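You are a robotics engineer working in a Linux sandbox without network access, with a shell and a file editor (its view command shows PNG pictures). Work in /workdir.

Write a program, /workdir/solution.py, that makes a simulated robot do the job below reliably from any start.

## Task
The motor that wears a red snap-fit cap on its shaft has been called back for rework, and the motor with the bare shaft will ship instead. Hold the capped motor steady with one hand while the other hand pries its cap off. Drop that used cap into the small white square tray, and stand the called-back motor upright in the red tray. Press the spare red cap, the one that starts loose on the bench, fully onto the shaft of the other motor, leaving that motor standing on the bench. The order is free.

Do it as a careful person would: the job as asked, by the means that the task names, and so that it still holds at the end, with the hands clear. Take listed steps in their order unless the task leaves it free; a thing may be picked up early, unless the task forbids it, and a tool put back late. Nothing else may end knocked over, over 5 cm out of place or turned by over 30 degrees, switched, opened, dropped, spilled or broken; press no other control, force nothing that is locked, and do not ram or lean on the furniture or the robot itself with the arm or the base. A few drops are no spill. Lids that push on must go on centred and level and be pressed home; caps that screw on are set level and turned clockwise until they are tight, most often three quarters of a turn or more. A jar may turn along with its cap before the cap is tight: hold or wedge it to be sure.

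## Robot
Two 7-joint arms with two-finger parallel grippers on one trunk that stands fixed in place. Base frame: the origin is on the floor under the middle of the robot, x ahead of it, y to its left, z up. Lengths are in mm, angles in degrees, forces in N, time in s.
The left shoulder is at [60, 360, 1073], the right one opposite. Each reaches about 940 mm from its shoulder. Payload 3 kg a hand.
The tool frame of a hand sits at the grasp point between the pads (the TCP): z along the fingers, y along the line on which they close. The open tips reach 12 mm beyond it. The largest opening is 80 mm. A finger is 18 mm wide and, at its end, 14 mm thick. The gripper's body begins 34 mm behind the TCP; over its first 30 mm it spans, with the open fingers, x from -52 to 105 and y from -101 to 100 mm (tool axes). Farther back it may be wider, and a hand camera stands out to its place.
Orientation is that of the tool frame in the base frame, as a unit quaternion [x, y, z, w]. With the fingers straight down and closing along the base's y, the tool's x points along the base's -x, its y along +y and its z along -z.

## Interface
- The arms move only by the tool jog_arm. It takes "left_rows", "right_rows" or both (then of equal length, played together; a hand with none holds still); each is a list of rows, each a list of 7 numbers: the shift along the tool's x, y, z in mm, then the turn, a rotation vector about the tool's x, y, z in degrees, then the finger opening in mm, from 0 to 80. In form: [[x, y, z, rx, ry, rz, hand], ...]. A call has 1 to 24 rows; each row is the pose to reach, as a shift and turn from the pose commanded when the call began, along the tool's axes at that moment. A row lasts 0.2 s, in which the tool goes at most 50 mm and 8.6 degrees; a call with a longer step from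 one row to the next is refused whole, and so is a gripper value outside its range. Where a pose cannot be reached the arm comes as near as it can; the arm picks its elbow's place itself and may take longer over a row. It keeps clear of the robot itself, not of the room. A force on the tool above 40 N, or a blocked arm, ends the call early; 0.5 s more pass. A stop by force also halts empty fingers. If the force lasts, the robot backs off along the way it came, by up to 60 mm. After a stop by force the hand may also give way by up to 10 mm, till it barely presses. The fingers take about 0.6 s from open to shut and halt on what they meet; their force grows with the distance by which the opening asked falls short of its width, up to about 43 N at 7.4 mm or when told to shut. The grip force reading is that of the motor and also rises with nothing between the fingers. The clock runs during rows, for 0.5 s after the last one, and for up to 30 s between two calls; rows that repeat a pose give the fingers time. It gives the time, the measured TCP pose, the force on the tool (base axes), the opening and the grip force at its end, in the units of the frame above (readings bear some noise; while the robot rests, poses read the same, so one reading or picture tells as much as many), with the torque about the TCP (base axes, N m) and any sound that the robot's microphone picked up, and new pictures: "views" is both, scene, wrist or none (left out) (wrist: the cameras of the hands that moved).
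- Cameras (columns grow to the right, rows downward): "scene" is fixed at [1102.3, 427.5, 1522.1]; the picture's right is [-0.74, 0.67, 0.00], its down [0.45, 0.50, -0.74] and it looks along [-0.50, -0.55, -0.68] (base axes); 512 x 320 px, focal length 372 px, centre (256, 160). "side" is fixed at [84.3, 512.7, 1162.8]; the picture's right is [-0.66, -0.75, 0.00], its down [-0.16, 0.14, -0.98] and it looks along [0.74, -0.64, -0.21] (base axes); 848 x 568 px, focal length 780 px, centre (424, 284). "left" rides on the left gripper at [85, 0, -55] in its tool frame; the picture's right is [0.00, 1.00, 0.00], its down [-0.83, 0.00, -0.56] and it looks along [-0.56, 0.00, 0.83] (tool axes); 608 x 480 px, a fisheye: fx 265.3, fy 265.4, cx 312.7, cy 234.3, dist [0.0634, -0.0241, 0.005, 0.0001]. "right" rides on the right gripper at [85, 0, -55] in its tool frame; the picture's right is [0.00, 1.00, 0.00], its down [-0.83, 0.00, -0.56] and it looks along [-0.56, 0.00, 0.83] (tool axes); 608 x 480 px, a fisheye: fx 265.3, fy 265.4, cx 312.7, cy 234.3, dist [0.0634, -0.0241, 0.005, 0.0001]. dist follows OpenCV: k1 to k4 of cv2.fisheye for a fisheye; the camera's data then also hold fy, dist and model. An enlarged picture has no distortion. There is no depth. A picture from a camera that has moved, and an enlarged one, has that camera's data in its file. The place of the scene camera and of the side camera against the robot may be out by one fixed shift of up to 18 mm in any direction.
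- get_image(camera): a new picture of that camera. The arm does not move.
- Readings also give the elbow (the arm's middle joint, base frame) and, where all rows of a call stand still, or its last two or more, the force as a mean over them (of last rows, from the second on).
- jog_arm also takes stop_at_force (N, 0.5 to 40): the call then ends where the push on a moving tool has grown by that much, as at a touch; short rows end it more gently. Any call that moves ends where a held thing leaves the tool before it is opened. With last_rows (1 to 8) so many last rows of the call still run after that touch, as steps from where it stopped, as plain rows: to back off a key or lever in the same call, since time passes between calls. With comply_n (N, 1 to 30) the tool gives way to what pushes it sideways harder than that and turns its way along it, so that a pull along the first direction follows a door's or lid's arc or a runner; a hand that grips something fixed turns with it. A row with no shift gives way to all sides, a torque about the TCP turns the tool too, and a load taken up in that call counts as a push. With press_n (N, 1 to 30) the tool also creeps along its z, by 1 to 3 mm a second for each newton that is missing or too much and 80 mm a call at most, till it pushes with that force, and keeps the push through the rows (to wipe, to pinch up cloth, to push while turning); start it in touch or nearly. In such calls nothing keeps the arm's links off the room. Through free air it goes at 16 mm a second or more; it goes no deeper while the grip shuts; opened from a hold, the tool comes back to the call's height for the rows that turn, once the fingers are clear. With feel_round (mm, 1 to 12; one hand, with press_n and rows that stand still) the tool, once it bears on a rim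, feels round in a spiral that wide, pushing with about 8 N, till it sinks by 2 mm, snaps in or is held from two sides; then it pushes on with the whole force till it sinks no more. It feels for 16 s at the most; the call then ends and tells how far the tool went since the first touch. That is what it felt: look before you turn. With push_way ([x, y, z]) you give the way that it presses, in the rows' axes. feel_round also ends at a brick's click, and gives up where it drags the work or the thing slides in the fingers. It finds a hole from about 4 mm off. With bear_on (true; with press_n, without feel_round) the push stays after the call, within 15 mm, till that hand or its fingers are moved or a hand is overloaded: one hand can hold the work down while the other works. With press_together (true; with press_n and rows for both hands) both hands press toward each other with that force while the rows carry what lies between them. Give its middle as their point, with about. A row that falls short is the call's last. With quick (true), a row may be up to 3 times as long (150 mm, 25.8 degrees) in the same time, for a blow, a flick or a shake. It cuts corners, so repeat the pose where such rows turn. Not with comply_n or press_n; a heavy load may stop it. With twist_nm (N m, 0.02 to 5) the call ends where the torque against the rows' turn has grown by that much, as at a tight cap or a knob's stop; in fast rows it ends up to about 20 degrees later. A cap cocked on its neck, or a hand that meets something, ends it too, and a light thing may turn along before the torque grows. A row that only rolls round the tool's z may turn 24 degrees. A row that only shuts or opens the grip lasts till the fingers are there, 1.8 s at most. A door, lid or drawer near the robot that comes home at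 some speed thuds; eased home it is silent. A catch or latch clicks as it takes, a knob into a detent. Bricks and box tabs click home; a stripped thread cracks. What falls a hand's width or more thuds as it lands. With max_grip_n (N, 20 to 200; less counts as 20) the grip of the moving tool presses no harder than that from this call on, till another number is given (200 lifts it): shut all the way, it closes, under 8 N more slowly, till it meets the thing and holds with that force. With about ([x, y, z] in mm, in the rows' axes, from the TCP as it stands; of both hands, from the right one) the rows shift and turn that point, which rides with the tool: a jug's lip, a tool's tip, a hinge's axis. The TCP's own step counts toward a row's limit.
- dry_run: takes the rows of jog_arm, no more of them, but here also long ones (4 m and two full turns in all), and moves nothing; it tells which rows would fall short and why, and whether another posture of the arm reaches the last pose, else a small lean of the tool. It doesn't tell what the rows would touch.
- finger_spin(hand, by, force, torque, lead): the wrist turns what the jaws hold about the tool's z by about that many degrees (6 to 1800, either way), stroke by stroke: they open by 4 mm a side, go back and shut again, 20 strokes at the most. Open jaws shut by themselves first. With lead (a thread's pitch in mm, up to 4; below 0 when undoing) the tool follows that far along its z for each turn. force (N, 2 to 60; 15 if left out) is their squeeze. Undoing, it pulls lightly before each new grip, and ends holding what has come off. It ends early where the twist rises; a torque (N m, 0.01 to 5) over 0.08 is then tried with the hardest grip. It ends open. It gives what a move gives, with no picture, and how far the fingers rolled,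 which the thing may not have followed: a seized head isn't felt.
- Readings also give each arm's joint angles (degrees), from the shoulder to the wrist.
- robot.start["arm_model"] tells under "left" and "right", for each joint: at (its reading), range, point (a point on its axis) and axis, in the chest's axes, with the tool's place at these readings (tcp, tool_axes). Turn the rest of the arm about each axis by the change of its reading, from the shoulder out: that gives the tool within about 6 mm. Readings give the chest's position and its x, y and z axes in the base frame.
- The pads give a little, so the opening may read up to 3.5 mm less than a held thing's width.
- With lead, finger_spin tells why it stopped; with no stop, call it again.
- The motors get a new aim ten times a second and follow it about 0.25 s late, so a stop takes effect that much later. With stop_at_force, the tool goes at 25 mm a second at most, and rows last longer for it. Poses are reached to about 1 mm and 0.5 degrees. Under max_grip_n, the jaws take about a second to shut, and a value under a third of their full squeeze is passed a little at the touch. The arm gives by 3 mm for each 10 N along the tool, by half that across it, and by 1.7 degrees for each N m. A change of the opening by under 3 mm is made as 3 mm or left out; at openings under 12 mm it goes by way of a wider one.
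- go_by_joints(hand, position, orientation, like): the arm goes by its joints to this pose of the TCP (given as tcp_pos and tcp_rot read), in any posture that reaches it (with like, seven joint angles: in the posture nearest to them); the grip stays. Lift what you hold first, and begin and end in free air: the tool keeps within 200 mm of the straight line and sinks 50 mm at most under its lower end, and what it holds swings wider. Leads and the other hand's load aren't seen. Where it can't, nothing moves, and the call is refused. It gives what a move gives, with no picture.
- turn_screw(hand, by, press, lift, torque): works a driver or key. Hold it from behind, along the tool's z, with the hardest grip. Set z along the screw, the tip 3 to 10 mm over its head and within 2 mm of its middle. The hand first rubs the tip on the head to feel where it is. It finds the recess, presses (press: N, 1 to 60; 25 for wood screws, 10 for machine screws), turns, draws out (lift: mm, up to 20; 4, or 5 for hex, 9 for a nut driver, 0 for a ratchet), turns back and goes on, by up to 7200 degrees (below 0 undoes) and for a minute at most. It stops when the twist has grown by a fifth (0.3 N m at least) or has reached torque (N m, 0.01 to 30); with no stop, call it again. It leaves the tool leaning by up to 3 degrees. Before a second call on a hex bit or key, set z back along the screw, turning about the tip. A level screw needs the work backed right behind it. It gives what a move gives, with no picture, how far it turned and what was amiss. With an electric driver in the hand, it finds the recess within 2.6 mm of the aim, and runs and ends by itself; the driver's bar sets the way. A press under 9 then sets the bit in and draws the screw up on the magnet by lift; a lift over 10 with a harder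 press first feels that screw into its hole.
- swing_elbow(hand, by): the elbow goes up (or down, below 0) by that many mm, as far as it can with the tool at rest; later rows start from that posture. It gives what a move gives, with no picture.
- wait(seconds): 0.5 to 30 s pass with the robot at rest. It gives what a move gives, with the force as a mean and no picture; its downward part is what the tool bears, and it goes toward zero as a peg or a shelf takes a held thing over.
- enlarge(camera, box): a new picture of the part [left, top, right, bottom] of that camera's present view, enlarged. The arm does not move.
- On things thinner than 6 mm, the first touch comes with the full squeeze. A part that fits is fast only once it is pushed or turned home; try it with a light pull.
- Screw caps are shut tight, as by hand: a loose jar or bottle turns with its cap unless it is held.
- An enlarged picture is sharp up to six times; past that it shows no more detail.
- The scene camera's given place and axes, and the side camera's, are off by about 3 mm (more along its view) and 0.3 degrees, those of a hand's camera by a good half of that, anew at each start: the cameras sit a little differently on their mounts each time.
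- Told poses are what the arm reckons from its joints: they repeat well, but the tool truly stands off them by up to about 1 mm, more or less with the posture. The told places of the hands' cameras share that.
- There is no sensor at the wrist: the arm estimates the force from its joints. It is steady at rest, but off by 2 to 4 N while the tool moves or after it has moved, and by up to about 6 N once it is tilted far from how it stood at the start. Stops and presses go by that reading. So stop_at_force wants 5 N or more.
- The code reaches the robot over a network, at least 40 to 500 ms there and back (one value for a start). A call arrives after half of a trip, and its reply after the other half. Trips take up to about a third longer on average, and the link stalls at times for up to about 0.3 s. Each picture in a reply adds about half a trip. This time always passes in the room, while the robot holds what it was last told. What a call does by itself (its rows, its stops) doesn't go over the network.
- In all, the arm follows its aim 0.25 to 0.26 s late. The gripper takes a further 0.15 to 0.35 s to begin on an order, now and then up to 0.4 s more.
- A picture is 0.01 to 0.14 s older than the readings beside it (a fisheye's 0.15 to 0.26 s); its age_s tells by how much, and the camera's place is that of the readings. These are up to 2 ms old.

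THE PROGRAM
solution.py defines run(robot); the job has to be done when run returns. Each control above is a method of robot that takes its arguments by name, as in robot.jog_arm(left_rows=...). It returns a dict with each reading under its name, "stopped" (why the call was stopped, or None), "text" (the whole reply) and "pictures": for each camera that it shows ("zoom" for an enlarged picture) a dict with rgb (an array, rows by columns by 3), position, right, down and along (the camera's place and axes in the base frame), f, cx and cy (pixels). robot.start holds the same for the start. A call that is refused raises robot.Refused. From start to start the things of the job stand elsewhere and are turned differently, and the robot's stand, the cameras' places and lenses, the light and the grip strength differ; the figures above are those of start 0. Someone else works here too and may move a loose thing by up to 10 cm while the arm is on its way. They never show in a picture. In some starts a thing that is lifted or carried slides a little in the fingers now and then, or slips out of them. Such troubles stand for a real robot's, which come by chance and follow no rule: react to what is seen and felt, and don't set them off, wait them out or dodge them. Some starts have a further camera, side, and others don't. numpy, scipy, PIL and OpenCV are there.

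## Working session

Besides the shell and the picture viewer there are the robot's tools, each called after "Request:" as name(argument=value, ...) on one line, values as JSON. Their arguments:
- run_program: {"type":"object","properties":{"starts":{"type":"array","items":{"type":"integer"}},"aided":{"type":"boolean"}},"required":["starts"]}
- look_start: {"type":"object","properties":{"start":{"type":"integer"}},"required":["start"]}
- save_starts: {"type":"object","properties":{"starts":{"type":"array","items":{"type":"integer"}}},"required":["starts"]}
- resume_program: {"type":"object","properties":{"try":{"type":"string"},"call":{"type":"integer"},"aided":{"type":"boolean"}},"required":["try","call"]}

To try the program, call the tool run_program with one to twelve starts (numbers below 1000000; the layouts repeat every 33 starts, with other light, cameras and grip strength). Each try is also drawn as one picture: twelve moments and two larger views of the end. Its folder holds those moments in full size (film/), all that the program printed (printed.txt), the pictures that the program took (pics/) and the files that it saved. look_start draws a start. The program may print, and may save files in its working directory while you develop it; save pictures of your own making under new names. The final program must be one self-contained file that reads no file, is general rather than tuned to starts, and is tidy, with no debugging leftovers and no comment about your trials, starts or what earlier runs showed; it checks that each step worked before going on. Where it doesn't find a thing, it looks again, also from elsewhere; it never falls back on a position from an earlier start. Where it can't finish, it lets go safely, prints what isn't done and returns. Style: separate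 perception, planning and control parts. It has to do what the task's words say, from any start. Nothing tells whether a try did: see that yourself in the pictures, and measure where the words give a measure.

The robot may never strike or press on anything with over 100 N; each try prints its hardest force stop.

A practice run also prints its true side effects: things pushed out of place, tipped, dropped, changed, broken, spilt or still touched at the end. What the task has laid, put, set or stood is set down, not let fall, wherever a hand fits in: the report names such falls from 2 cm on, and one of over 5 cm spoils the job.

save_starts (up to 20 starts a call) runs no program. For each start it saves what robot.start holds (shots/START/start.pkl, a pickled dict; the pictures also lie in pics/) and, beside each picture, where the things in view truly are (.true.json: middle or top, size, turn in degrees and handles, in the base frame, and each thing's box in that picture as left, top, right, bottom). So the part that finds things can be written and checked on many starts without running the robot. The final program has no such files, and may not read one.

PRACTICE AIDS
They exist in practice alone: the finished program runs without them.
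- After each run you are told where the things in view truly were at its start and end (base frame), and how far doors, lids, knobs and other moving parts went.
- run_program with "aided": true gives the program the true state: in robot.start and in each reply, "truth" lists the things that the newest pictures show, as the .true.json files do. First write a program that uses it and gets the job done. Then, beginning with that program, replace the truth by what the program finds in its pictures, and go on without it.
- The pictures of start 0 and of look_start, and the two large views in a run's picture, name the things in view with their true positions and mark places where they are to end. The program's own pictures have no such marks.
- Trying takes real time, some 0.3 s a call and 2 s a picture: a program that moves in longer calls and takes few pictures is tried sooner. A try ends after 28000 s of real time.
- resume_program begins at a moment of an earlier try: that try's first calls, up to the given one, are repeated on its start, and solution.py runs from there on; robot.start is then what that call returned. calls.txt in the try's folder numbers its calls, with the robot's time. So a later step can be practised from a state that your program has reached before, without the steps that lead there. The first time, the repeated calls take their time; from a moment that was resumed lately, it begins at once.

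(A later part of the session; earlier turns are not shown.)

```bash
cd /workdir && cat src/d1_motion.py src/d2_plans.py
```

```text
# =============================================================================
# Planning
# =============================================================================

PARKED = np.array([-35.0, -30.0, 0.0, 135.0, 0.0, 75.0, -120.0])    # raised, and out of the other arm's way


@dataclass(frozen=True, eq=False)
class Scene:
    bench: Bench
    things: dict
    headroom: float = 0.0            # kept over the whole bench while it is not known what stands on it
    other_arm: np.ndarray = None     # its balls, where it may be in the way

    def with_thing(self, name, thing):
        return replace(self, things={**self.things, name: thing})

    def without(self, *names):
        return replace(self, things={name: thing for name, thing in self.things.items() if name not in names})

    def clearance(self, balls):
        """For each set of balls, the room left beyond what has to be kept."""
        points, radii = balls[..., :3], balls[..., 3]
        room = points[..., 2] - self.bench.z - self.headroom - 1.5
        room = np.minimum(room, np.hypot(points[..., 0], points[..., 1]) - 110)
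        if not self.headroom:
            room = np.minimum(room, self.bench.to_foreign(points) - 12)
        if self.other_arm is not None:
            gaps = cdist(points.reshape(-1, 3), self.other_arm[:, :3]) - self.other_arm[:, 3]
            room = np.minimum(room, gaps.min(1).reshape(room.shape) - 6)
        room = room - radii
        for thing in self.things.values():
            near = np.sum((points - thing.middle) ** 2, -1) < (radii + 1.3 * thing.shape.prisms[0][0] + 70) ** 2
            room[near] = np.minimum(room[near], thing.distance(points[near]) - radii[near] - 3)
        return room.min(-1)


def held_width(shape, grip):
    return shape.height if abs(grip.R[2, 1]) > 0.7 else shape.width


def joint_path(model, scene, start, goal, opening, other_arm):
    """Postures between which the arm can swing freely from start to goal."""
    def room(postures):
        arm = model.balls(postures, opening)
        return np.minimum(scene.clearance(arm) - 15, [ball_gap(one, other_arm) - 25 for one in arm])

    lack = np.minimum(room(np.array([start, goal])) - 3, 0)

    def free(a, b):
        postures = np.linspace(a, b, int(np.abs(b - a).max() / 3) + 2)
        from_ends = np.abs(postures[:, None] - [start, goal]).max(-1)
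        return (room(postures) > (lack * ramp(from_ends, 25, 6)).min(1)).all()

    if free(start, goal):
        return [goal]
    random = np.random.default_rng(0)
    trees = [[[start]], [[goal]]]
    for count in range(500):
        tree, facing = trees[count % 2], trees[1 - count % 2]
        branch = tree[random.integers(len(tree))]
        wander = random.normal(0, min(2 + count / 4, 25), 7) - [0, random.uniform(8, 35), 0, 0, 0, 0, 0]
        posture = np.clip(branch[-1] + wander, model.low + model.MARGIN, model.high - model.MARGIN)
        if posture[1] < -50 or not free(branch[-1], posture):
            continue
        tree.append(branch + [posture])
        for other in sorted(facing, key=len)[:2] + facing[2:][-2:]:
            if free(posture, other[-1]):
                path = tree[-1] + other[::-1]
                return (path[::-1] if count % 2 else path)[1:]
    raise Setback("there is no free way for the arm")


# The parts of a carry in which the hand travels, turns about the vertical, and tilts.
TIMINGS = (((0, 0.7), (0, 0.7), (0.7, 1)), ((0, 0.7), (0.1, 0.4), (0.7, 1)), ((0, 0.6), (0.6, 1), (0.6, 1)),
           ((0, 1), (0, 1), (0.65, 1)), ((0, 1), (0.5, 1), (0.5, 1)), ((0, 1), (0.1, 0.6), (0.1, 0.6)),
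           ((0, 1), (0, 1), (0, 1)))


def lowest_free(scene, load, points, R, margins):
    """The points, each raised till the load has its margin; None if that gets too high."""
    points, blocked = points.copy(), np.ones(len(points), bool)
    while points[:, 2].max() < scene.bench.z + 300:
        lack = margins[blocked] - scene.clearance(placed_balls(load, points[blocked], R[blocked]))
        blocked[blocked] = lack > 0
        if not blocked.any():
            return points
        points[blocked, 2] += np.maximum(lack[lack > 0], 6)
    return None


def low_paths(scene, shape, grip, start, end):
    """Ways to carry a thing, safest first with their risks: low, upright and far from the edge, in case it slips."""
    held = grip.inverse()
    load = np.vstack([hand_balls(held_width(shape, grip)), placed_balls(shape.balls, held.p, held.R)])
    yaw = wrap(azimuth(end.R[:, 1]) - azimuth(start.R[:, 1]))
    tilt = to_rotvec(turn(UP, -yaw) @ end.R @ start.R.T)
    distance, angle = start.gap(end)
    progress, paths = np.linspace(0, 1, int(distance / 10 + angle / 8) + 2), []
    for bow, timing in itertools.product((0, -0.2, 0.2, -0.4, 0.4), TIMINGS):
        gone, turned, tilted = (ramp(progress, *part) for part in timing)
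        line = end.p - start.p
        points = start.p + np.outer(gone, line) + np.outer(4 * bow * gone * (1 - gone), np.cross(UP, line))
        points[:, 2] = scene.bench.z + 20
        apart = cdist(points, points)
        points[0, 2], points[gone == 1, 2] = start.p[2], end.p[2]
        R = turn(UP, turned * yaw) @ from_rotvec(np.outer(tilted, tilt)) @ start.R
        points = lowest_free(scene, load, points, R, np.minimum(np.minimum(progress, 1 - progress) * 3 * len(R), 10))
        if points is not None:
            points[:, 2] = 6 + (ndimage.maximum_filter(points[:, 2], 3) - 1.8 * apart).max(1)
            height = points[:, 2] - scene.bench.z
            would_roll = (R[:, 2] @ held.R[:, 2] < 0.99) & (apart[-1] > 30)
            near_edge = ramp(scene.bench.inset(points), 30 + height / 2 + 80 * would_roll, 0)
            risk = np.mean(height + 150 * would_roll + 300 * near_edge * (gone < 1)) + 60 * abs(bow)
            paths.append((risk, [Pose(*pose) for pose in zip(points, R)]))
    return sorted(paths, key=lambda option: option[0])


def viewpoints(models, bench):
    """Hands, poses and postures that see the bench from above."""
    for hand, model in models.items():
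        ground = np.r_[model.shoulder[:2], bench.z + 290]
        poses = [Pose(ground + out * heading(toward), tool_axes(toward, 25, True))
                 for toward in range(-70, 71, 7) for out in (480, 560, 640, 720, 780)]
        for pose, q, good in zip(poses, *model.solve(poses)):
            if good and bench.inset(pose.p) > -120:
                yield hand, pose, q


def lookout_over(models, bench, point):
    hand, _, q = min(viewpoints(models, bench), key=lambda option: np.linalg.norm(option[1].to_world(CAMERA_PLACE) - point))
    return hand, q


def lookouts(models, bench):
    """Hands and postures for a survey, each adding most to those before it."""
    cells = bench.grid.at_height(bench.z)[bench.to_edge > -50][::7]
    cells = cells[np.any([np.linalg.norm(cells - m.shoulder, axis=1) < m.reach + 40 for m in models.values()], 0)]
    options = []
    for hand, pose, q in viewpoints(models, bench):
        sight = pose.to_local(cells) - CAMERA_PLACE
        hidden = np.degrees(np.arctan2(-sight[:, 0], sight[:, 2])) > 50
        options.append((hand, q, np.exp(-(np.linalg.norm(sight, axis=1) / 520) ** 4) * np.where(hidden, 0.4, 1)))
    unseen = np.ones(len(cells))
    while options:
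        hand, q, cover = options.pop(int(np.argmax([cover @ unseen for _, _, cover in options])))
        unseen *= 1 - 0.8 * cover
        options = [option for option in options if option[0] != hand or np.abs(option[1] - q).max() > 12]
        yield hand, q


OPEN = 80.0
PAD_AHEAD = 3.0      # from the TCP to the middle of the pads
LIFT = 28.0          # straight up from any work; enough to clear a cap of its shaft


@dataclass(frozen=True, eq=False)
class Station:
    """A hand at its work on a thing, with its way in and out."""
    hand: str
    pose: Pose
    grip: Pose               # the tool in the thing's frame
    opening: float
    near: Pose               # from here the hand takes its last look
    far: Pose                # here it swings in
    joints: np.ndarray
    far_joints: np.ndarray
    sweep: np.ndarray        # the arm's balls at each stage of that way, from the work outward
    cost: float


@dataclass(frozen=True, eq=False)
class Goal:
    host: str                # the thing that takes the load; None for the bench
    spots: Callable          # from that thing to the poses in which the load may end, with their costs


@dataclass(frozen=True, eq=False)
class Transfer:
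    name: str
    grasp: Station
    goal: Goal
    cost: float


@dataclass(frozen=True, eq=False)
class Delivery:
    station: Station
    path: list
    cost: float


@dataclass(frozen=True, eq=False)
class Pry:
    hold: Station
    pull: Station
    cost: float


@dataclass(frozen=True, eq=False)
class Press:
    grasp: Station
    cost: float


def opening_for(width):
    return min(width + 17, OPEN) if width < 50 else OPEN


def grips(thing):
    """Ways to hold a thing across its y axis, and a lying cap also by its ends, with their costs."""
    lying_cap = thing.shape is CAP and abs(thing.axis[2]) < 0.7
    if thing.shape is not CAP:
        pads = ((4, 73, 0.3), (8, 67, 0.0), (13, 67, 0.8), (13, 55, 1.0))
    elif lying_cap:
        pads = ((4, 14, 0.0), (6, 14, 1.0))
    else:
        pads = ((0, 17, 0.0), (0, 21, 1.5)) if thing.axis[2] > 0 else ((0, 8, 0.0),)
    for lean, camera_ahead in itertools.product(np.arange(0, 181, 7.5), (True, False)):
        axes = tool_axes(0, lean, camera_ahead)
        for back, height, cost in pads:
            yield Pose(np.array([-back, 0, height]) - PAD_AHEAD * axes[:, 2], axes), cost
        for toward in (-90, 90) if lying_cap and lean <= 45 else ():
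            axes = turn((0, 1, 0), -90) @ tool_axes(toward, lean, camera_ahead)
            yield Pose(np.array([-6, 0, CAP_LENGTH / 2]) - PAD_AHEAD * axes[:, 2], axes), 3.0


def grip_frames(thing):
    """The thing's frames in which a grip may be taken; a loose cap also follows pads that are a little askew."""
    frames = [(twin, 0.0) for twin in thing.twins() if abs(twin.R[2, 1]) < 0.1]
    if thing.shape is CAP and thing.upright:
        tilts = [Pose(17 * (UP - R[:, 2]), R) for R in turn((1, 0, 0), [-6, 6])]
        frames += [(twin @ tilt, 3.0) for twin, _ in frames for tilt in tilts]
    return frames


def pressing_cost(grip):
    """A cap is aimed best with the camera nearly over it."""
    camera = grip.R @ CAMERA_PLACE
    return abs(np.degrees(np.arctan2(camera[0], camera[2])) - 18) / 10


def blindness(pose):
    """A camera that hangs far under its hand sees little of the work."""
    return 3 * ramp(-pose.R[2, 0], 0.4, 0.9)


def any_twin(thing):
    return [(twin, 0.0) for twin in thing.twins()]


def tray_spots(tray):
    spots = []
    for x, y, yaw in lattice(np.linspace(-48, 48, 5), np.linspace(-22, 22, 5), np.arange(0, 360, 15)):
        spot = Pose(np.array([x, y, TRAY_FLOOR]), turn(UP, yaw))
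        to_wall = (tray.shape.hollow - np.abs(spot.to_world(BARE_MOTOR.balls[:, :3])[:, :2])).min()
        if to_wall > 8:
            spots.append((tray.pose @ spot, 40 / to_wall + np.hypot(x, y) / 40))
    return spots


def cup_spots(cup):
    tilts = np.vstack([turn((0, 1, 0), np.arange(-30, 181, 15)), turn((0, 1, 0), 90) @ turn(UP, [-40, -20, 20, 40])])
    spots = []
    for height, yaw in lattice([24, 32, 40, 50], np.arange(0, 360, 20)):
        for shift in (0 * UP, 12 * heading(yaw), -25 * heading(azimuth(cup.middle))):
            middle, cost = cup.pose.p + shift + height * UP, np.linalg.norm(shift) / 20 + height / 8
            spots += [(Pose(middle - R[:, 2] * CAP_LENGTH / 2, R), cost + 1 - R[2, 2]) for R in turn(UP, yaw) @ tilts]
    return spots


ON_SHAFT = Goal("shipping", lambda motor: any_twin(seated_cap(motor)))
IN_TRAY, IN_CUP = Goal("tray", tray_spots), Goal("cup", cup_spots)


def on_bench(*things):
    return Goal(None, lambda _: [(twin, rank / 3) for rank, thing in enumerate(things) for twin in thing.twins()])


def cheapest_first(options):
    return sorted(options, key=lambda option: option.cost)


class Planner:
    """Chooses hands, grips and ways; each plan is None where there is none."""

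    def __init__(self, models):
        self.models = models
        self.failed = []    # tool poses of grasps that went wrong

    def hands_for(self, point, leeway):
        return [hand for hand, model in self.models.items()
                if np.linalg.norm(point - model.shoulder) < model.reach + leeway]

    def _stations(self, hand, scene, options, opening, work):
        """Of options of a thing's pose, a grip and a cost, those that the hand can take up and leave."""
        model = self.models[hand]
        options = [(spot @ grip, grip, cost) for spot, grip, cost in options]
        options = [option for option in options if model.may_reach(option[0])]
        if options:
            hands = placed_balls(hand_balls(opening), *stacked([pose for pose, _, _ in options]))
            options = list(itertools.compress(options, scene.clearance(hands) > 0))
        if not options:
            return []
        joints, good = model.solve([pose for pose, _, _ in options])
        options, joints, stations = list(itertools.compress(options, good)), joints[good], []
        for backward in (True, False):
            if not options:
                break
            poses = [pose for pose, _, _ in options]
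            stages = [[pose.shifted(mm * (-pose.R[:, 2] if backward else UP)) for pose in poses] for mm in (18, 38, 60)]
            stages += [[pose.shifted(mm * (UP - 0.3 * heading(azimuth(pose.p - model.shoulder)))) for pose in stages[2]]
                       for mm in (35, 90)]
            q, good, sweeps = joints, np.ones(len(poses), bool), [model.balls(joints, opening)]
            for stage in [[pose.shifted(LIFT * UP) for pose in poses]] + stages:
                q, met = model.follow(q, stage)
                good &= met
                sweeps.append(model.balls(q, opening))
            sweeps = np.stack(sweeps, 1)
            least = scene.clearance(sweeps).min(1)
            good &= least > 0
            around = scene.without(work).clearance(sweeps[:, :, 2 * len(FINGER_BALLS):]).min(1)
            strain = 20 / (np.maximum(around, 0) + 3) + 3 / (np.maximum(least, 0) + 2) + 3 / model.slack(joints)
            strain += [blindness(pose) + 5 * sum(max(pose.gap(failed)) < 25 for failed in self.failed) for pose in poses]
            stations += [Station(hand, pose, grip, opening, stages[2][i], stages[4][i], joints[i], q[i], sweeps[i],
                                 cost + strain[i]) for i, (pose, grip, cost) in enumerate(options) if good[i]]
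            options, joints = list(itertools.compress(options, ~good)), joints[~good]
        return cheapest_first(stations)

    def _grasps(self, hand, scene, name, thing, frames, grip_cost=lambda grip: 0.0):
        """Stations that grip a thing, which is the named one or a part of it."""
        options = defaultdict(list)
        for grip, cost in grips(thing):
            options[opening_for(held_width(thing.shape, grip))] += [
                (frame, grip, cost + more + grip_cost(grip)) for frame, more in frames if frame.R[2] @ grip.R[:, 2] < 0]
        return cheapest_first(station for opening in options
                              for station in self._stations(hand, scene, options[opening], opening, name))

    def placings(self, hand, scene, shape, grip, goal):
        options = [(spot, grip, cost) for spot, cost in goal.spots(scene.things.get(goal.host))]
        return self._stations(hand, scene, options, opening_for(held_width(shape, grip)), goal.host)

    def deliveries(self, scene, shape, placings, joints, start):
        """Ways on which a held thing can be carried to the best of the placings."""
        def effort(station):
            return station.cost + np.abs(station.joints - joints).max() / 60

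        for station in sorted(placings, key=effort)[:12]:
            model, width = self.models[station.hand], held_width(shape, station.grip)
            for risk, path in low_paths(scene, shape, station.grip, start, station.pose.shifted(LIFT * UP)):
                postures = model.trace(joints, steps_along([start, *path, station.pose, station.near, station.far], 25, 8))
                if postures is not None and scene.clearance(model.balls(postures, width)).min() > -1:
                    yield Delivery(station, path, effort(station) + risk / 15)
                    break

    def transfer(self, scene, name, goal):
        """A grasp from which the thing can be carried to its goal."""
        thing, rest = scene.things[name], scene.without(name)
        grip_cost = pressing_cost if goal is ON_SHAFT else lambda grip: 0.0
        grasps = [grasp for hand in HANDS for grasp in self._grasps(hand, scene, name, thing, grip_frames(thing), grip_cost)]
        placings = {}
        for grasp in cheapest_first(grasps):
            if (grasp.hand, grasp.grip) not in placings and sum(map(bool, placings.values())) < 6:
                placings[grasp.hand, grasp.grip] = self.placings(grasp.hand, rest, thing.shape, grasp.grip, goal)
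        steps = [Transfer(name, grasp, goal, grasp.cost + placings[grasp.hand, grasp.grip][0].cost)
                 for grasp in grasps if placings.get((grasp.hand, grasp.grip))]
        for step in cheapest_first(steps)[:10]:
            grasp = step.grasp
            if any(self.deliveries(rest, thing.shape, placings[grasp.hand, grasp.grip], grasp.joints, grasp.pose)):
                return step
        return None

    def press(self, scene):
        """A grasp on the spare cap where it sits on its shaft."""
        cap = seated_cap(scene.things["shipping"])
        grasps = [grasp for hand in HANDS for grasp in self._grasps(hand, scene, "shipping", cap, any_twin(cap), pressing_cost)]
        return next((Press(grasp, grasp.cost) for grasp in cheapest_first(grasps)), None)

    def pry(self, scene, pullers):
        """A station that holds the called-back motor, and one for the other hand on its cap."""
        motor, best, lowest = scene.things["rework"], None, np.inf
        cap = seated_cap(motor)
        for hand in pullers if motor.upright else ():
            holds = self._grasps(OTHER[hand], scene, "rework", motor, any_twin(motor))
            pulls = self._grasps(hand, scene, "rework", cap, any_twin(cap)) if holds else []
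            for hold, pull in itertools.product(holds, pulls):
                needed = max(90 / max(lowest - hold.cost - pull.cost, 1), 9)
                if needed < 25 and ball_gap(hold.sweep[0], pull.sweep[0]) > needed:
                    gap = min(ball_gap(hold.sweep[0], np.vstack(pull.sweep)),
                              ball_gap(np.vstack(hold.sweep), pull.sweep[-1]) - 10, 25)
                    if gap > needed:
                        lowest = hold.cost + pull.cost + 90 / gap
                        best = Pry(hold, pull, lowest)
        return best

    def _sites(self, scene, origin):
        """Free spots of bare mat, those first that are roomy, near the origin and handy for both hands."""
        bench = scene.bench
        level = ndimage.distance_transform_edt(bench.bare | (bench.to_edge < 15)) * bench.CELL > 35
        points = bench.grid.at_height(bench.z)[level & (bench.to_edge > 35)]
        probes = points + 30 * UP
        room = np.min([bench.to_foreign(probes)] + [thing.distance(probes) for thing in scene.things.values()], 0)
        cost = np.linalg.norm(points - origin, axis=1) / 200 + 3 * ramp(room, 150, 50) + 3 * ramp(bench.inset(points), 100, 35)
        for model in self.models.values():
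            stretch = np.linalg.norm(points + MOTOR_TOP * UP - model.shoulder, axis=1) / model.reach
            cost += 4 * ramp(stretch, 0.8, 0.96) + 100 * ramp(stretch, 0.96, 1.5)
        cost[room < 50] = np.inf
        while np.isfinite(cost).any():
            site = points[cost.argmin()]
            cost[np.linalg.norm(points - site, axis=1) < 45] = np.inf
            yield site

    def stopovers(self, scene, name):
        """The thing as it could be set down on the way: upright, or also on its side if it has fallen over."""
        thing = scene.things[name]
        sites = list(itertools.islice(self._sites(scene.without(name), thing.middle), 10))
        return [thing.at(Pose(site, turn(UP, azimuth(site) + yaw)) @ rest.pose)
                for rest in thing.shape.rests[:1 if thing.upright else 2] for site in sites
                for yaw in np.arange(0, rest.symmetry, max(rest.symmetry / 8, 22.5))]

    def _preparations(self, scene, name, plan):
        """Transfers of a thing after which a plan exists, with the costs of both."""
        for rank, moved in enumerate(self.stopovers(scene, name)):
            then = plan(scene.with_thing(name, moved))
            if then and (step := self.transfer(scene, name, on_bench(moved))):
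                yield replace(step, cost=step.cost + then.cost + rank / 10)

    def next_step(self, scene, chores):
        """The first chore that can be done at once; else a transfer that opens the way for one."""
        for _, plan in chores:
            if step := plan(scene):
                return step
        for name, plan in chores + [("shipping", plan) for _, plan in chores if "shipping" in scene.things]:
            if options := list(itertools.islice(self._preparations(scene, name, plan), 8)):
                return cheapest_first(options)[0]
        return None
```

```bash
cd /workdir && cat src/e_control.py src/f_job.py
```

```text
# =============================================================================
# Control
# =============================================================================

class Arm:
    """One arm with its gripper and its camera."""

    GIVE = np.array([0.15, 0.15, 0.3])    # mm for each newton, along the tool's axes

    def __init__(self, robot, hand, readings):
        self.robot, self.hand, self.readings = robot, hand, readings
        self.model = ArmModel(robot.start, hand)
        self.aim = self.pose
        self.opening = min(self.width, OPEN)
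        self.mount_error = mount_error(robot.start["pictures"][hand], self.pose, self.width)
        self.heard = ""
        self.load = None      # name of the thing in the fingers
        self.grip = None      # the tool in that thing's frame
        self.way_out = []     # poses that lead from its work into free air

    def _read(self, name):
        return np.array(self.readings[f"{self.hand}_{name}"], float)

    @property
    def pose(self):
        return Pose(self._read("tcp_pos"), Rotation.from_quat(self._read("tcp_rot")).as_matrix())

    @property
    def joints(self):
        return self._read("joint angles")

    @property
    def width(self):
        return float(self._read("gripper_width"))

    @property
    def force(self):
        return self._read("wrist_force")

    @property
    def balls(self):
        hand = placed_balls(hand_balls(self.width), self.pose.p, self.pose.R)
        return np.vstack([hand, self.model.balls(self.joints, self.width)[0, len(hand):]])

    def _take(self, reply):
        self.readings.update(reply)
        self.heard += str(reply.get("heard") or "")
        return reply["stopped"]

    def _jog(self, poses, **options):
        """One call through the poses; tells why it stopped early, if it did."""
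        rows = [[*self.aim.to_local(pose.p), *to_rotvec(self.aim.R.T @ pose.R), self.opening] for pose in poses]
        stopped = self._take(self.robot.jog_arm(**{f"{self.hand}_rows": np.round(rows, 3).tolist()}, **options))
        self.aim = self.pose if stopped else poses[-1]
        return stopped

    def move(self, *poses, speed=20.0):
        """Go through free air along straight lines, so many mm a row."""
        steps = steps_along([self.aim, *poses, poses[-1]], speed, min(speed / 3, 8.0))
        for first in range(0, len(steps), 24):
            stopped = self._jog(steps[first:first + 24])
            distance, angle = self.aim.gap(self.pose)
            if stopped or distance > 6 or angle > 3:
                self.aim = self.pose
                raise Setback(stopped or f"the {self.hand} hand fell short by {distance:.0f} mm")

    def feel_to(self, pose, force=8.0, speed=2.5):
        """Go slowly toward a pose and stop at a touch; tells whether there was one."""
        steps = self.aim.steps_to(pose, speed, 3.0)
        return any(self._jog(steps[first:first + 24], stop_at_force=force) for first in range(0, len(steps), 24))

    def press(self, idle, newtons):
        """Build up a push straight down, counted from an idle reading, and ease it off; tells whether it snapped."""
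        for _ in range(14):
            load = self.force - idle
            if load[2] > newtons - 2 or ("snap" in self.heard and load[2] > 0.7 * newtons):
                break
            excess = np.clip(load - newtons * UP, -12, 12)
            if self._jog([self.aim.shifted(self.aim.R @ (self.GIVE * (excess @ self.aim.R)))] * 3):
                break
        self._jog([Pose(self.pose.p, self.aim.R)] * 3)
        return "snap" in self.heard

    def set_opening(self, opening):
        self.opening = opening
        self._jog([self.aim] * 3)

    def withdraw(self):
        way_out, self.way_out = self.way_out, []
        if way_out:
            self.move(*way_out)

    def swing(self, postures):
        """Go by the joints from posture to posture, in pieces short enough to keep to the planned way."""
        for goal in postures:
            pieces = int(np.max(np.abs(goal - self.joints) / [50, 50, 50, 60, 70, 70, 130])) + 1
            for q in np.linspace(self.joints, goal, pieces + 1)[1:]:
                pose = self.model.pose(q)
                stopped = self._take(self.robot.go_by_joints(
                    hand=self.hand, position=pose.p.tolist(), like=q.tolist(),
                    orientation=Rotation.from_matrix(pose.R).as_quat().tolist()))
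                self.aim = self.pose if stopped else pose
                if stopped:
                    raise Setback(stopped)

    def rest(self):
        self._take(self.robot.wait(seconds=0.5))

    def view(self, other, picture=None):
        """A picture of the hand's camera as a view, with the camera at its true place."""
        picture = picture or self.robot.get_image(camera=self.hand)["pictures"][self.hand]
        position = picture["position"] + self.pose.R @ self.mount_error
        return View({**picture, "position": position}, np.vstack([self.balls, other.balls]))

    def close_view(self, other, wide, points, margin):
        """An enlarged view of the points and so many mm around them."""
        uv = wide.project(np.array(points))
        if (uv < 0).any() or (uv > wide.size).any():
            return wide
        half = max(np.ptp(uv, axis=0).max() / 2 + margin / min(wide.mm_per_pixel(p) for p in points), 50)
        middle = (uv.min(0) + uv.max(0)) / 2
        box = np.clip([middle - half, middle + half], 0, wide.size).astype(int).ravel().tolist()
        return self.view(other, self.robot.enlarge(camera=self.hand, box=box)["pictures"]["zoom"])


class Moved(Setback):
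    """A thing is no longer where the plan had it, but its new place is known."""


class Worker:
    """Both arms with what they know of the bench; does and checks single steps."""

    def __init__(self, robot):
        readings = dict(robot.start)
        self.arms = {hand: Arm(robot, hand, readings) for hand in HANDS}
        self.planner = Planner({hand: arm.model for hand, arm in self.arms.items()})
        self.start_pictures = robot.start["pictures"]
        self.scene = Scene(None, {})
        self.last_seen = {}
        self.grasps = []
        self.pressed_home = False
        self.set_in_tray = False

    def other(self, arm):
        return self.arms[OTHER[arm.hand]]

    def note(self, name, thing):
        self.scene = self.scene.with_thing(name, thing)

    def swing(self, arm, posture, scene):
        if np.abs(posture - arm.joints).max() > 1:
            arm.swing(joint_path(arm.model, scene, arm.joints, posture, arm.width, self.other(arm).balls))

    def park(self, arm, scene):
        if arm.model.pose(PARKED).gap(arm.pose)[0] > 10:
            self.swing(arm, PARKED, scene)

    # ---- looking ----

    def first_views(self):
        """The hands' views at the start, and the bench as all cameras show it then."""
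        views = [arm.view(self.other(arm), self.start_pictures[hand]) for hand, arm in self.arms.items()]
        every = views + [View(picture, views[0].robot_balls) for camera, picture in self.start_pictures.items()
                         if camera not in HANDS]
        return views, Bench(every, rough_bench_height(every, min(arm.pose.p[2] for arm in self.arms.values())))

    def views_from(self, postures, bench):
        aloft, views = Scene(bench, {}, headroom=220.0), []
        for hand, posture in sorted(postures, key=lambda option: (option[0], option[1][0])):
            arm = self.arms[hand]
            self.park(self.other(arm), aloft)
            self.swing(arm, posture, aloft)
            arm.rest()
            views.append(arm.view(self.other(arm)))
        return views

    def survey(self):
        """Look over the whole bench, from more places as long as something is missing."""
        self.last_seen.update(self.scene.things)
        if self.scene.bench is None:
            views, bench = self.first_views()
        else:
            views, bench = [], self.scene.bench
            for arm in self.arms.values():
                self.park(arm, self.scene)
        models, within_reach = self.planner.models, partial(self.planner.hands_for, leeway=100)
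        postures, things, over_cup = lookouts(models, bench), self.last_seen, False
        for count in (5, 0, 3, 3):
            batch = list(itertools.islice(postures, count))
            if "cup" in things and not over_cup:
                batch, over_cup = batch + [lookout_over(models, bench, things["cup"].middle)], True
            views += self.views_from(batch, bench)
            feet = [thing.pose.p[2] for thing in things.values() if thing.upright and thing.pose.p[2] < bench.z + 30]
            bench = Bench(views, self.scene.bench.z if self.last_seen else
                          np.median(feet) if feet else bench_height(views, bench.z + 200))
            things = take_stock(views, bench, self.last_seen, within_reach)
            if over_cup and not unaccounted(things):
                break
        self.scene = Scene(bench, things)
        trace("survey", self, views=views)

    def glance(self, arm, target):
        """A view from where the hand is; checks that the target and the things around it are in their places."""
        view, things = arm.view(self.other(arm)), self.scene.things
        for name, thing in things.items():
            if name != arm.load and (in_sight if name == target else in_plain_sight)(name, view, things):
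                now = track(name, view, self.scene.things, self.scene.bench)
                if now is None and name == target:
                    trace("lost " + name, self, views=[view])
                    raise Setback(f"lost sight of the {WORDS[name]}")
                if now is not None and now.is_off(thing):
                    self.note(name, now)
                    trace(f"moved {name} {np.round(now.middle - thing.middle)}", self, views=[view])
        trace(f"glance {target}", self, views=[view])
        if self.scene.things is not things:
            raise Moved("something has been moved")
        return view

    def note_load(self, arm):
        self.note(arm.load, self.scene.things[arm.load].at(arm.pose @ arm.grip.inverse()))

    def measure_load(self, arm, view):
        """See how the load lies in the fingers; tells whether it has slid."""
        believed = self.scene.things[arm.load]
        held = find_in_fingers(believed, view, arm.pose.R)
        if held is None:
            raise Setback(f"the {WORDS[arm.load]} is askew in the fingers")
        arm.grip = held.pose.inverse() @ arm.pose
        self.note(arm.load, held)
        trace(f"in hand {np.round(believed.pose.to_local(held.middle) - believed.pose.to_local(believed.middle), 1)} "
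              f"{np.round(to_rotvec(believed.pose.R.T @ held.pose.R), 1)} e{evidence(held, [view]).edges:.2f}", self, views=[view])
        return held.is_off(believed)

    # ---- handling ----

    def grasp(self, station, name, shape):
        """Come in, measure the named thing from close by, and grip its part of this shape."""
        arm, planned = self.arms[station.hand], self.scene.things[name]
        self.grasps.append(station.pose)
        self.swing(arm, station.far_joints, self.scene)
        arm.rest()
        views = [self.glance(arm, name)]
        arm.opening, arm.way_out = station.opening, [station.far]
        arm.move(station.near)
        wide = self.glance(arm, name)
        top = planned.pose.to_world([0, 0, 0.75 * planned.shape.height])
        views.append(arm.close_view(self.other(arm), wide, [top], 15 + 0.6 * planned.shape.height))
        thing = fit(planned, views, ON_BENCH if planned.shape is CAP else ANY_HEIGHT, others=all_but(self.scene.things, name))
        self.note(name, thing)
        trace(f"grasp {name} {np.round(thing.middle - planned.middle, 1)}", self, views=views)
        correction = thing.pose @ planned.pose.inverse()
        pose, near = correction @ station.pose, correction @ station.near
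        arm.way_out = [near, station.far]
        arm.move(near.shifted(0.2 * (pose.p - near.p)))
        if arm.feel_to(pose) and arm.pose.gap(pose)[0] > 3:
            raise Setback(f"the hand met something on its way to the {WORDS[name]}")
        arm.heard = ""
        arm.set_opening(0.0)
        if abs(arm.width - held_width(shape, station.grip)) > 5:
            raise Setback(f"the grip on the {WORDS[name]} failed")
        arm.grip = station.grip @ pose.inverse() @ arm.pose
        return arm

    def release(self, arm):
        """Open the fingers and draw the hand back into free air."""
        if arm.load:
            self.note_load(arm)
        if arm.opening == 0:
            arm.set_opening(opening_for(arm.width))
        arm.load = None
        arm.withdraw()

    def travel(self, arm, path):
        """Carry the load along a path, and check that it is still there."""
        try:
            arm.move(*path)
        finally:
            self.note_load(arm)
            arm.way_out = [arm.pose.shifted(max(self.scene.bench.z + 160 - arm.pose.p[2], 20) * UP)]
        if not self.holds_load(arm):
            raise Setback(f"the {WORDS[arm.load]} slipped out")

    def holds_load(self, arm):
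        return arm.load is not None and arm.width > self.scene.things[arm.load].shape.width - 6

    def delivery(self, arm, goal):
        scene, shape = self.scene.without(arm.load), self.scene.things[arm.load].shape
        placings = self.planner.placings(arm.hand, scene, shape, arm.grip, goal)
        scene = replace(scene, other_arm=self.other(arm).balls)
        options = itertools.islice(self.planner.deliveries(scene, shape, placings, arm.joints, arm.aim), 5)
        return next(iter(cheapest_first(options)), None)

    def carry(self, arm, goal):
        """Bring the load over its goal, following that if it is moved; gives the station and a view from there."""
        for _ in range(5):
            delivery = self.delivery(arm, goal)
            if delivery is None:
                break
            station, path = delivery.station, delivery.path
            try:
                if len(path) > 18:
                    self.travel(arm, path[:-12])
                    self.glance(arm, None)
                    path = path[-12:]
                self.travel(arm, path)
                view = self.glance(arm, goal.host)
            except Moved:
                continue
            if not self.measure_load(arm, view):
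                return station, view
        raise Setback(f"found no way to bring the {WORDS[arm.load]} to its place")

    def set_down(self, arm, goal):
        """Lower the load till it stands, or in the white tray till it hangs low inside, and let go."""
        station, _ = self.carry(arm, goal)
        pose = station.pose if goal is IN_CUP else station.pose @ station.grip.inverse() @ arm.grip
        self.travel(arm, [pose.shifted((arm.aim.p[2] - pose.p[2]) * UP)])
        touched = arm.feel_to(pose if goal is IN_CUP else pose.shifted(-8 * UP), force=6.0)
        self.note_load(arm)
        trace(f"set down {touched} {np.round(arm.pose.p - pose.p, 1)} {arm.force}", self)
        if not self.holds_load(arm) or arm.pose.p[2] > pose.p[2] + 6 or not (touched or goal is IN_CUP):
            raise Setback(f"the {WORDS[arm.load]} did not come to rest where it should")
        self.set_in_tray |= goal is IN_TRAY
        arm.way_out = [station.near.shifted(pose.p - station.pose.p), station.far]
        self.release(arm)

    def aim_at_shaft(self, arm, station, wide):
        """Measure the held cap and the shaft in the same close views; gives the tool's pose with the cap seated."""
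        motor, other = self.scene.things["shipping"], self.other(arm)
        marks = [motor.pose.to_world([0, 0, MOTOR_TOP])]
        views = [arm.close_view(other, wide, marks, 45)]
        motor = fit(motor, views, others=all_but(self.scene.things, "shipping"))
        seat = Pose(seated_cap(motor).pose.p, (station.pose @ station.grip.inverse()).R)
        above = (seat @ arm.grip).shifted((SHAFT_TOP - CAP_SEAT + 8) * UP)
        self.travel(arm, [above.shifted(-16 * seat.R[:, 0])])
        wide = self.glance(arm, "shipping")
        close = arm.close_view(other, wide, marks + [arm.pose.p], 26)
        self.measure_load(arm, close)
        motor = fit(motor, views + [close], ANY_HEIGHT, 2.0)
        motor = fit(motor, [close], ON_BENCH, 1.5, all_but(self.scene.things, "shipping"))
        self.note("shipping", motor)
        trace("aim", self, views=views + [close])
        return Pose(seated_cap(motor).pose.p, seat.R) @ arm.grip

    def press_on(self, arm):
        """Slide the spare cap down the shaft and press it home."""
        station, wide = self.carry(arm, ON_SHAFT)
        seated = self.aim_at_shaft(arm, station, wide)
        seated = seated.shifted(arm.aim.p - arm.pose.p)
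        depth = SHAFT_TOP - CAP_SEAT
        for offset in np.vstack([np.zeros(2), circle(0.7, count=6), circle(1.4, count=10)]):
            aim = seated.shifted(np.r_[offset, 0])
            self.travel(arm, [arm.aim.shifted(max(aim.p[2] + depth + 4 - arm.aim.p[2], 0) * UP), aim.shifted((depth + 4) * UP)])
            idle = arm.force[2]
            touched = arm.feel_to(aim, force=7.0, speed=1.5)
            trace(f"insert {offset} {touched} {np.round(arm.pose.p - aim.p, 1)} {arm.force}", self)
            if arm.pose.p[2] < aim.p[2] + depth - 6:
                break
        else:
            raise Setback("the cap does not find the shaft")
        arm.way_out = [station.near.shifted(aim.p - station.pose.p), station.far]
        arm.load = None
        self.scene = self.scene.without("spare")
        self.note("shipping", Thing(CAPPED_MOTOR, self.scene.things["shipping"].pose))
        self.pressed_home = arm.press(idle, 35.0)
        trace(f"pressed {np.round(arm.pose.p - aim.p, 1)} {arm.force} {arm.heard}", self)
        self.release(arm)

    def press_again(self, step):
        self.park(self.arms[OTHER[step.grasp.hand]], self.scene)
        arm = self.grasp(step.grasp, "shipping", CAP)
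        self.pressed_home = arm.press(arm.force, 38.0)
        self.release(arm)

    def transfer(self, step):
        self.park(self.arms[OTHER[step.grasp.hand]], self.scene)
        arm = self.grasp(step.grasp, step.name, self.scene.things[step.name].shape)
        arm.load = step.name
        if step.goal is ON_SHAFT:
            self.press_on(arm)
        else:
            self.set_down(arm, step.goal)

    def pry(self, step):
        """Hold the motor, pull its cap off with the other hand, and put that cap into the white tray."""
        self.park(self.arms[step.pull.hand], self.scene)
        planned = self.scene.things["rework"]
        holder = self.grasp(step.hold, "rework", CAPPED_MOTOR)
        self.note("rework", planned)
        puller = self.grasp(step.pull, "rework", CAP)
        puller.way_out[0] = puller.way_out[0].shifted(LIFT * UP)
        puller.move(puller.aim.shifted(LIFT * UP), speed=2.0)
        trace(f"pulled {puller.width} {puller.heard} {puller.force} {holder.force}", self)
        if puller.width < CAP.width - 6:
            raise Setback("the fingers slid off the used cap")
        puller.load = "used"
        self.note("used", seated_cap(planned))
        self.note("rework", Thing(BARE_MOTOR, self.scene.things["rework"].pose))
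        if self.delivery(puller, IN_CUP) is None:
            self.travel(puller, puller.way_out)
            self.release(holder)
            self.park(holder, self.scene.without("used"))
        self.set_down(puller, IN_CUP)
        self.park(puller, self.scene)
        self.release(holder)

    def do(self, step):
        self.grasps = []
        try:
            {Transfer: self.transfer, Pry: self.pry, Press: self.press_again}[type(step)](step)
        except Moved:
            self.let_go()
        except Exception:
            self.planner.failed += self.grasps
            raise

    def let_go(self):
        """After a setback: set down what is still held, and free both hands."""
        for arm in sorted(self.arms.values(), key=lambda arm: arm.load is None and arm.opening == 0):
            if self.holds_load(arm):
                try:
                    self.set_down(arm, on_bench(*self.planner.stopovers(self.scene, arm.load)))
                except Setback as setback:
                    print("Setback:", setback)
                    arm.feel_to(arm.aim.shifted((self.scene.bench.z - arm.aim.p[2]) * UP))
            self.release(arm)


# =============================================================================
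# The job
# =============================================================================

WORDS = {"tray": "red tray", "cup": "white tray", "rework": "called-back motor", "shipping": "motor that ships",
         "used": "used cap", "spare": "spare cap"}


def open_points(worker):
    """What is not done: for each point its words, the things that it needs, and a way to plan it."""
    things, planner = worker.scene.things, worker.planner

    def lies_in(name, tray):
        return name in things and tray in things and things[tray].contains(things[name])

    def stand_up(scene):
        return planner.transfer(scene, "shipping", on_bench(*planner.stopovers(scene, "shipping")))

    def pry(scene):
        return planner.pry(scene, planner.hands_for(scene.things["cup"].middle, 20))

    if "shipping" in things and not things["shipping"].upright:
        yield "the motor that ships does not stand", ["shipping"], stand_up
    if not is_worn("spare", things):
        yield "the spare cap is not on its shaft", ["spare", "shipping"], partial(planner.transfer, name="spare", goal=ON_SHAFT)
    elif not worker.pressed_home:
        yield "the spare cap has not snapped home", ["shipping", "shipping"], planner.press
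    if is_worn("used", things):
        yield "the used cap is still on its motor, which is not in the red tray", ["rework", "cup"], pry
        return
    if not lies_in("used", "cup"):
        yield "the used cap is not in the white tray", ["used", "cup"], partial(planner.transfer, name="used", goal=IN_CUP)
    if not (lies_in("rework", "tray") and things["rework"].upright and worker.set_in_tray):
        yield ("the called-back motor has not been stood in the red tray", ["rework", "tray"],
               partial(planner.transfer, name="rework", goal=IN_TRAY))


def work(worker):
    """Do steps as long as there are any; tells whether there was one."""
    for count in range(12):
        things = worker.scene.things
        chores = [(name, plan) for _, (name, *hosts), plan in open_points(worker)
                  if name in things and all(host in things and things[host].upright for host in hosts)]
        step = worker.planner.next_step(worker.scene, chores)
        trace("step", worker, step=step)
        if step is None:
            return count > 0
        worker.do(step)
    return True


def run(robot):
    worker = Worker(robot)
    for _ in range(12):
        try:
            worker.let_go()
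            worker.survey()
            if unaccounted(worker.scene.things):
                worker.survey()
            if not work(worker):
                break
        except (Setback, robot.Refused) as setback:
            print("Setback:", setback)
            trace(f"SETBACK {setback}", worker)
    try:
        worker.let_go()
        for arm in worker.arms.values():
            worker.park(arm, worker.scene)
    except (Setback, robot.Refused) as setback:
        print("Setback:", setback)
    undone = [words for words, _, _ in open_points(worker)]
    print("Not done: " + "; ".join(undone) + "." if undone else "The job is done.")
```

```bash
cd /workdir && for s in $(seq 120 131); do d=runs/013_start$s; echo "$s $(stat -c %y $d/solution.py | cut -c12-19) log $(stat -c %y $d/log.txt | cut -c12-19) pics $(ls -t $d/pics | head -1) $(stat -c %y $d/pics/$(ls -t $d/pics | head -1) | cut -c12-19) first $(stat -c %y $d/v1.pkl | cut -c12-19) $(tail -1 $d/calls.txt)"; done; free -m; tail -14 runs/013_start127/calls.txt; tail -18 runs/013_start128/calls.txt; dmesg 2>/dev/null | tail -5; cat /sys/fs/cgroup/memory.max /sys/fs/cgroup/memory.events 2>/dev/null
```

```text
120 04:57:13 log 05:39:26 pics 000_left.json 00:00:00 first 04:59:41 235 815.5 s go_by_joints
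121 04:56:23 log 05:44:51 pics 000_left.json 00:00:00 first 04:59:06 318 986.0 s go_by_joints
122 04:55:27 log 05:47:44 pics 000_left.json 00:00:00 first 04:57:54 366 1004.5 s go_by_joints
123 04:56:17 log 05:33:21 pics 000_left.json 00:00:00 first 04:59:19 205 657.5 s go_by_joints
124 04:55:25 log 05:33:13 pics 000_left.json 00:00:00 first 04:58:00 202 639.0 s go_by_joints
125 04:56:24 log 05:18:24 pics 000_left.json 00:00:00 first 04:59:23 128 374.2 s jog_arm
126 04:57:19 log 05:41:48 pics 000_left.json 00:00:00 first 04:59:44 249 795.0 s go_by_joints
127 04:55:27 log 04:59:25 pics 000_left.json 00:00:00 first 04:58:01 51 113.2 s get_image
128 04:57:22 log 05:06:56 pics 000_left.json 00:00:00 first 04:59:37 60 124.5 s get_image
129 04:55:27 log 05:41:05 pics 000_left.json 00:00:00 first 04:57:52 256 808.6 s go_by_joints
130 04:56:28 log 07:23:40 pics 000_left.json 00:00:00 first 04:59:14 402 1215.2 s go_by_joints
131 04:57:21 log 05:39:54 pics 000_left.json 00:00:00 first 04:59:39 230 698.9 s go_by_joints
               total        used        free      shared  buff/cache   available
Mem:            3984         366        3519          13         320        3618
Swap:              0           0           0
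38 99.5 s wait
39 99.8 s get_image
40 101.7 s go_by_joints
41 103.0 s wait
42 103.3 s get_image
43 104.5 s go_by_joints
44 105.8 s wait
45 106.1 s get_image
46 107.7 s go_by_joints
47 109.0 s wait
48 109.3 s get_image
49 111.6 s go_by_joints
50 112.9 s wait
51 113.2 s get_image
43 100.3 s get_image
44 102.0 s go_by_joints
45 103.3 s wait
46 103.6 s get_image
47 106.6 s go_by_joints
48 107.9 s wait
49 108.2 s get_image
50 111.1 s go_by_joints
51 113.0 s go_by_joints
52 116.2 s go_by_joints
53 117.5 s wait
54 117.9 s get_image
55 119.4 s go_by_joints
56 120.8 s wait
57 121.1 s get_image
58 122.8 s go_by_joints
59 124.2 s wait
60 124.5 s get_image
```

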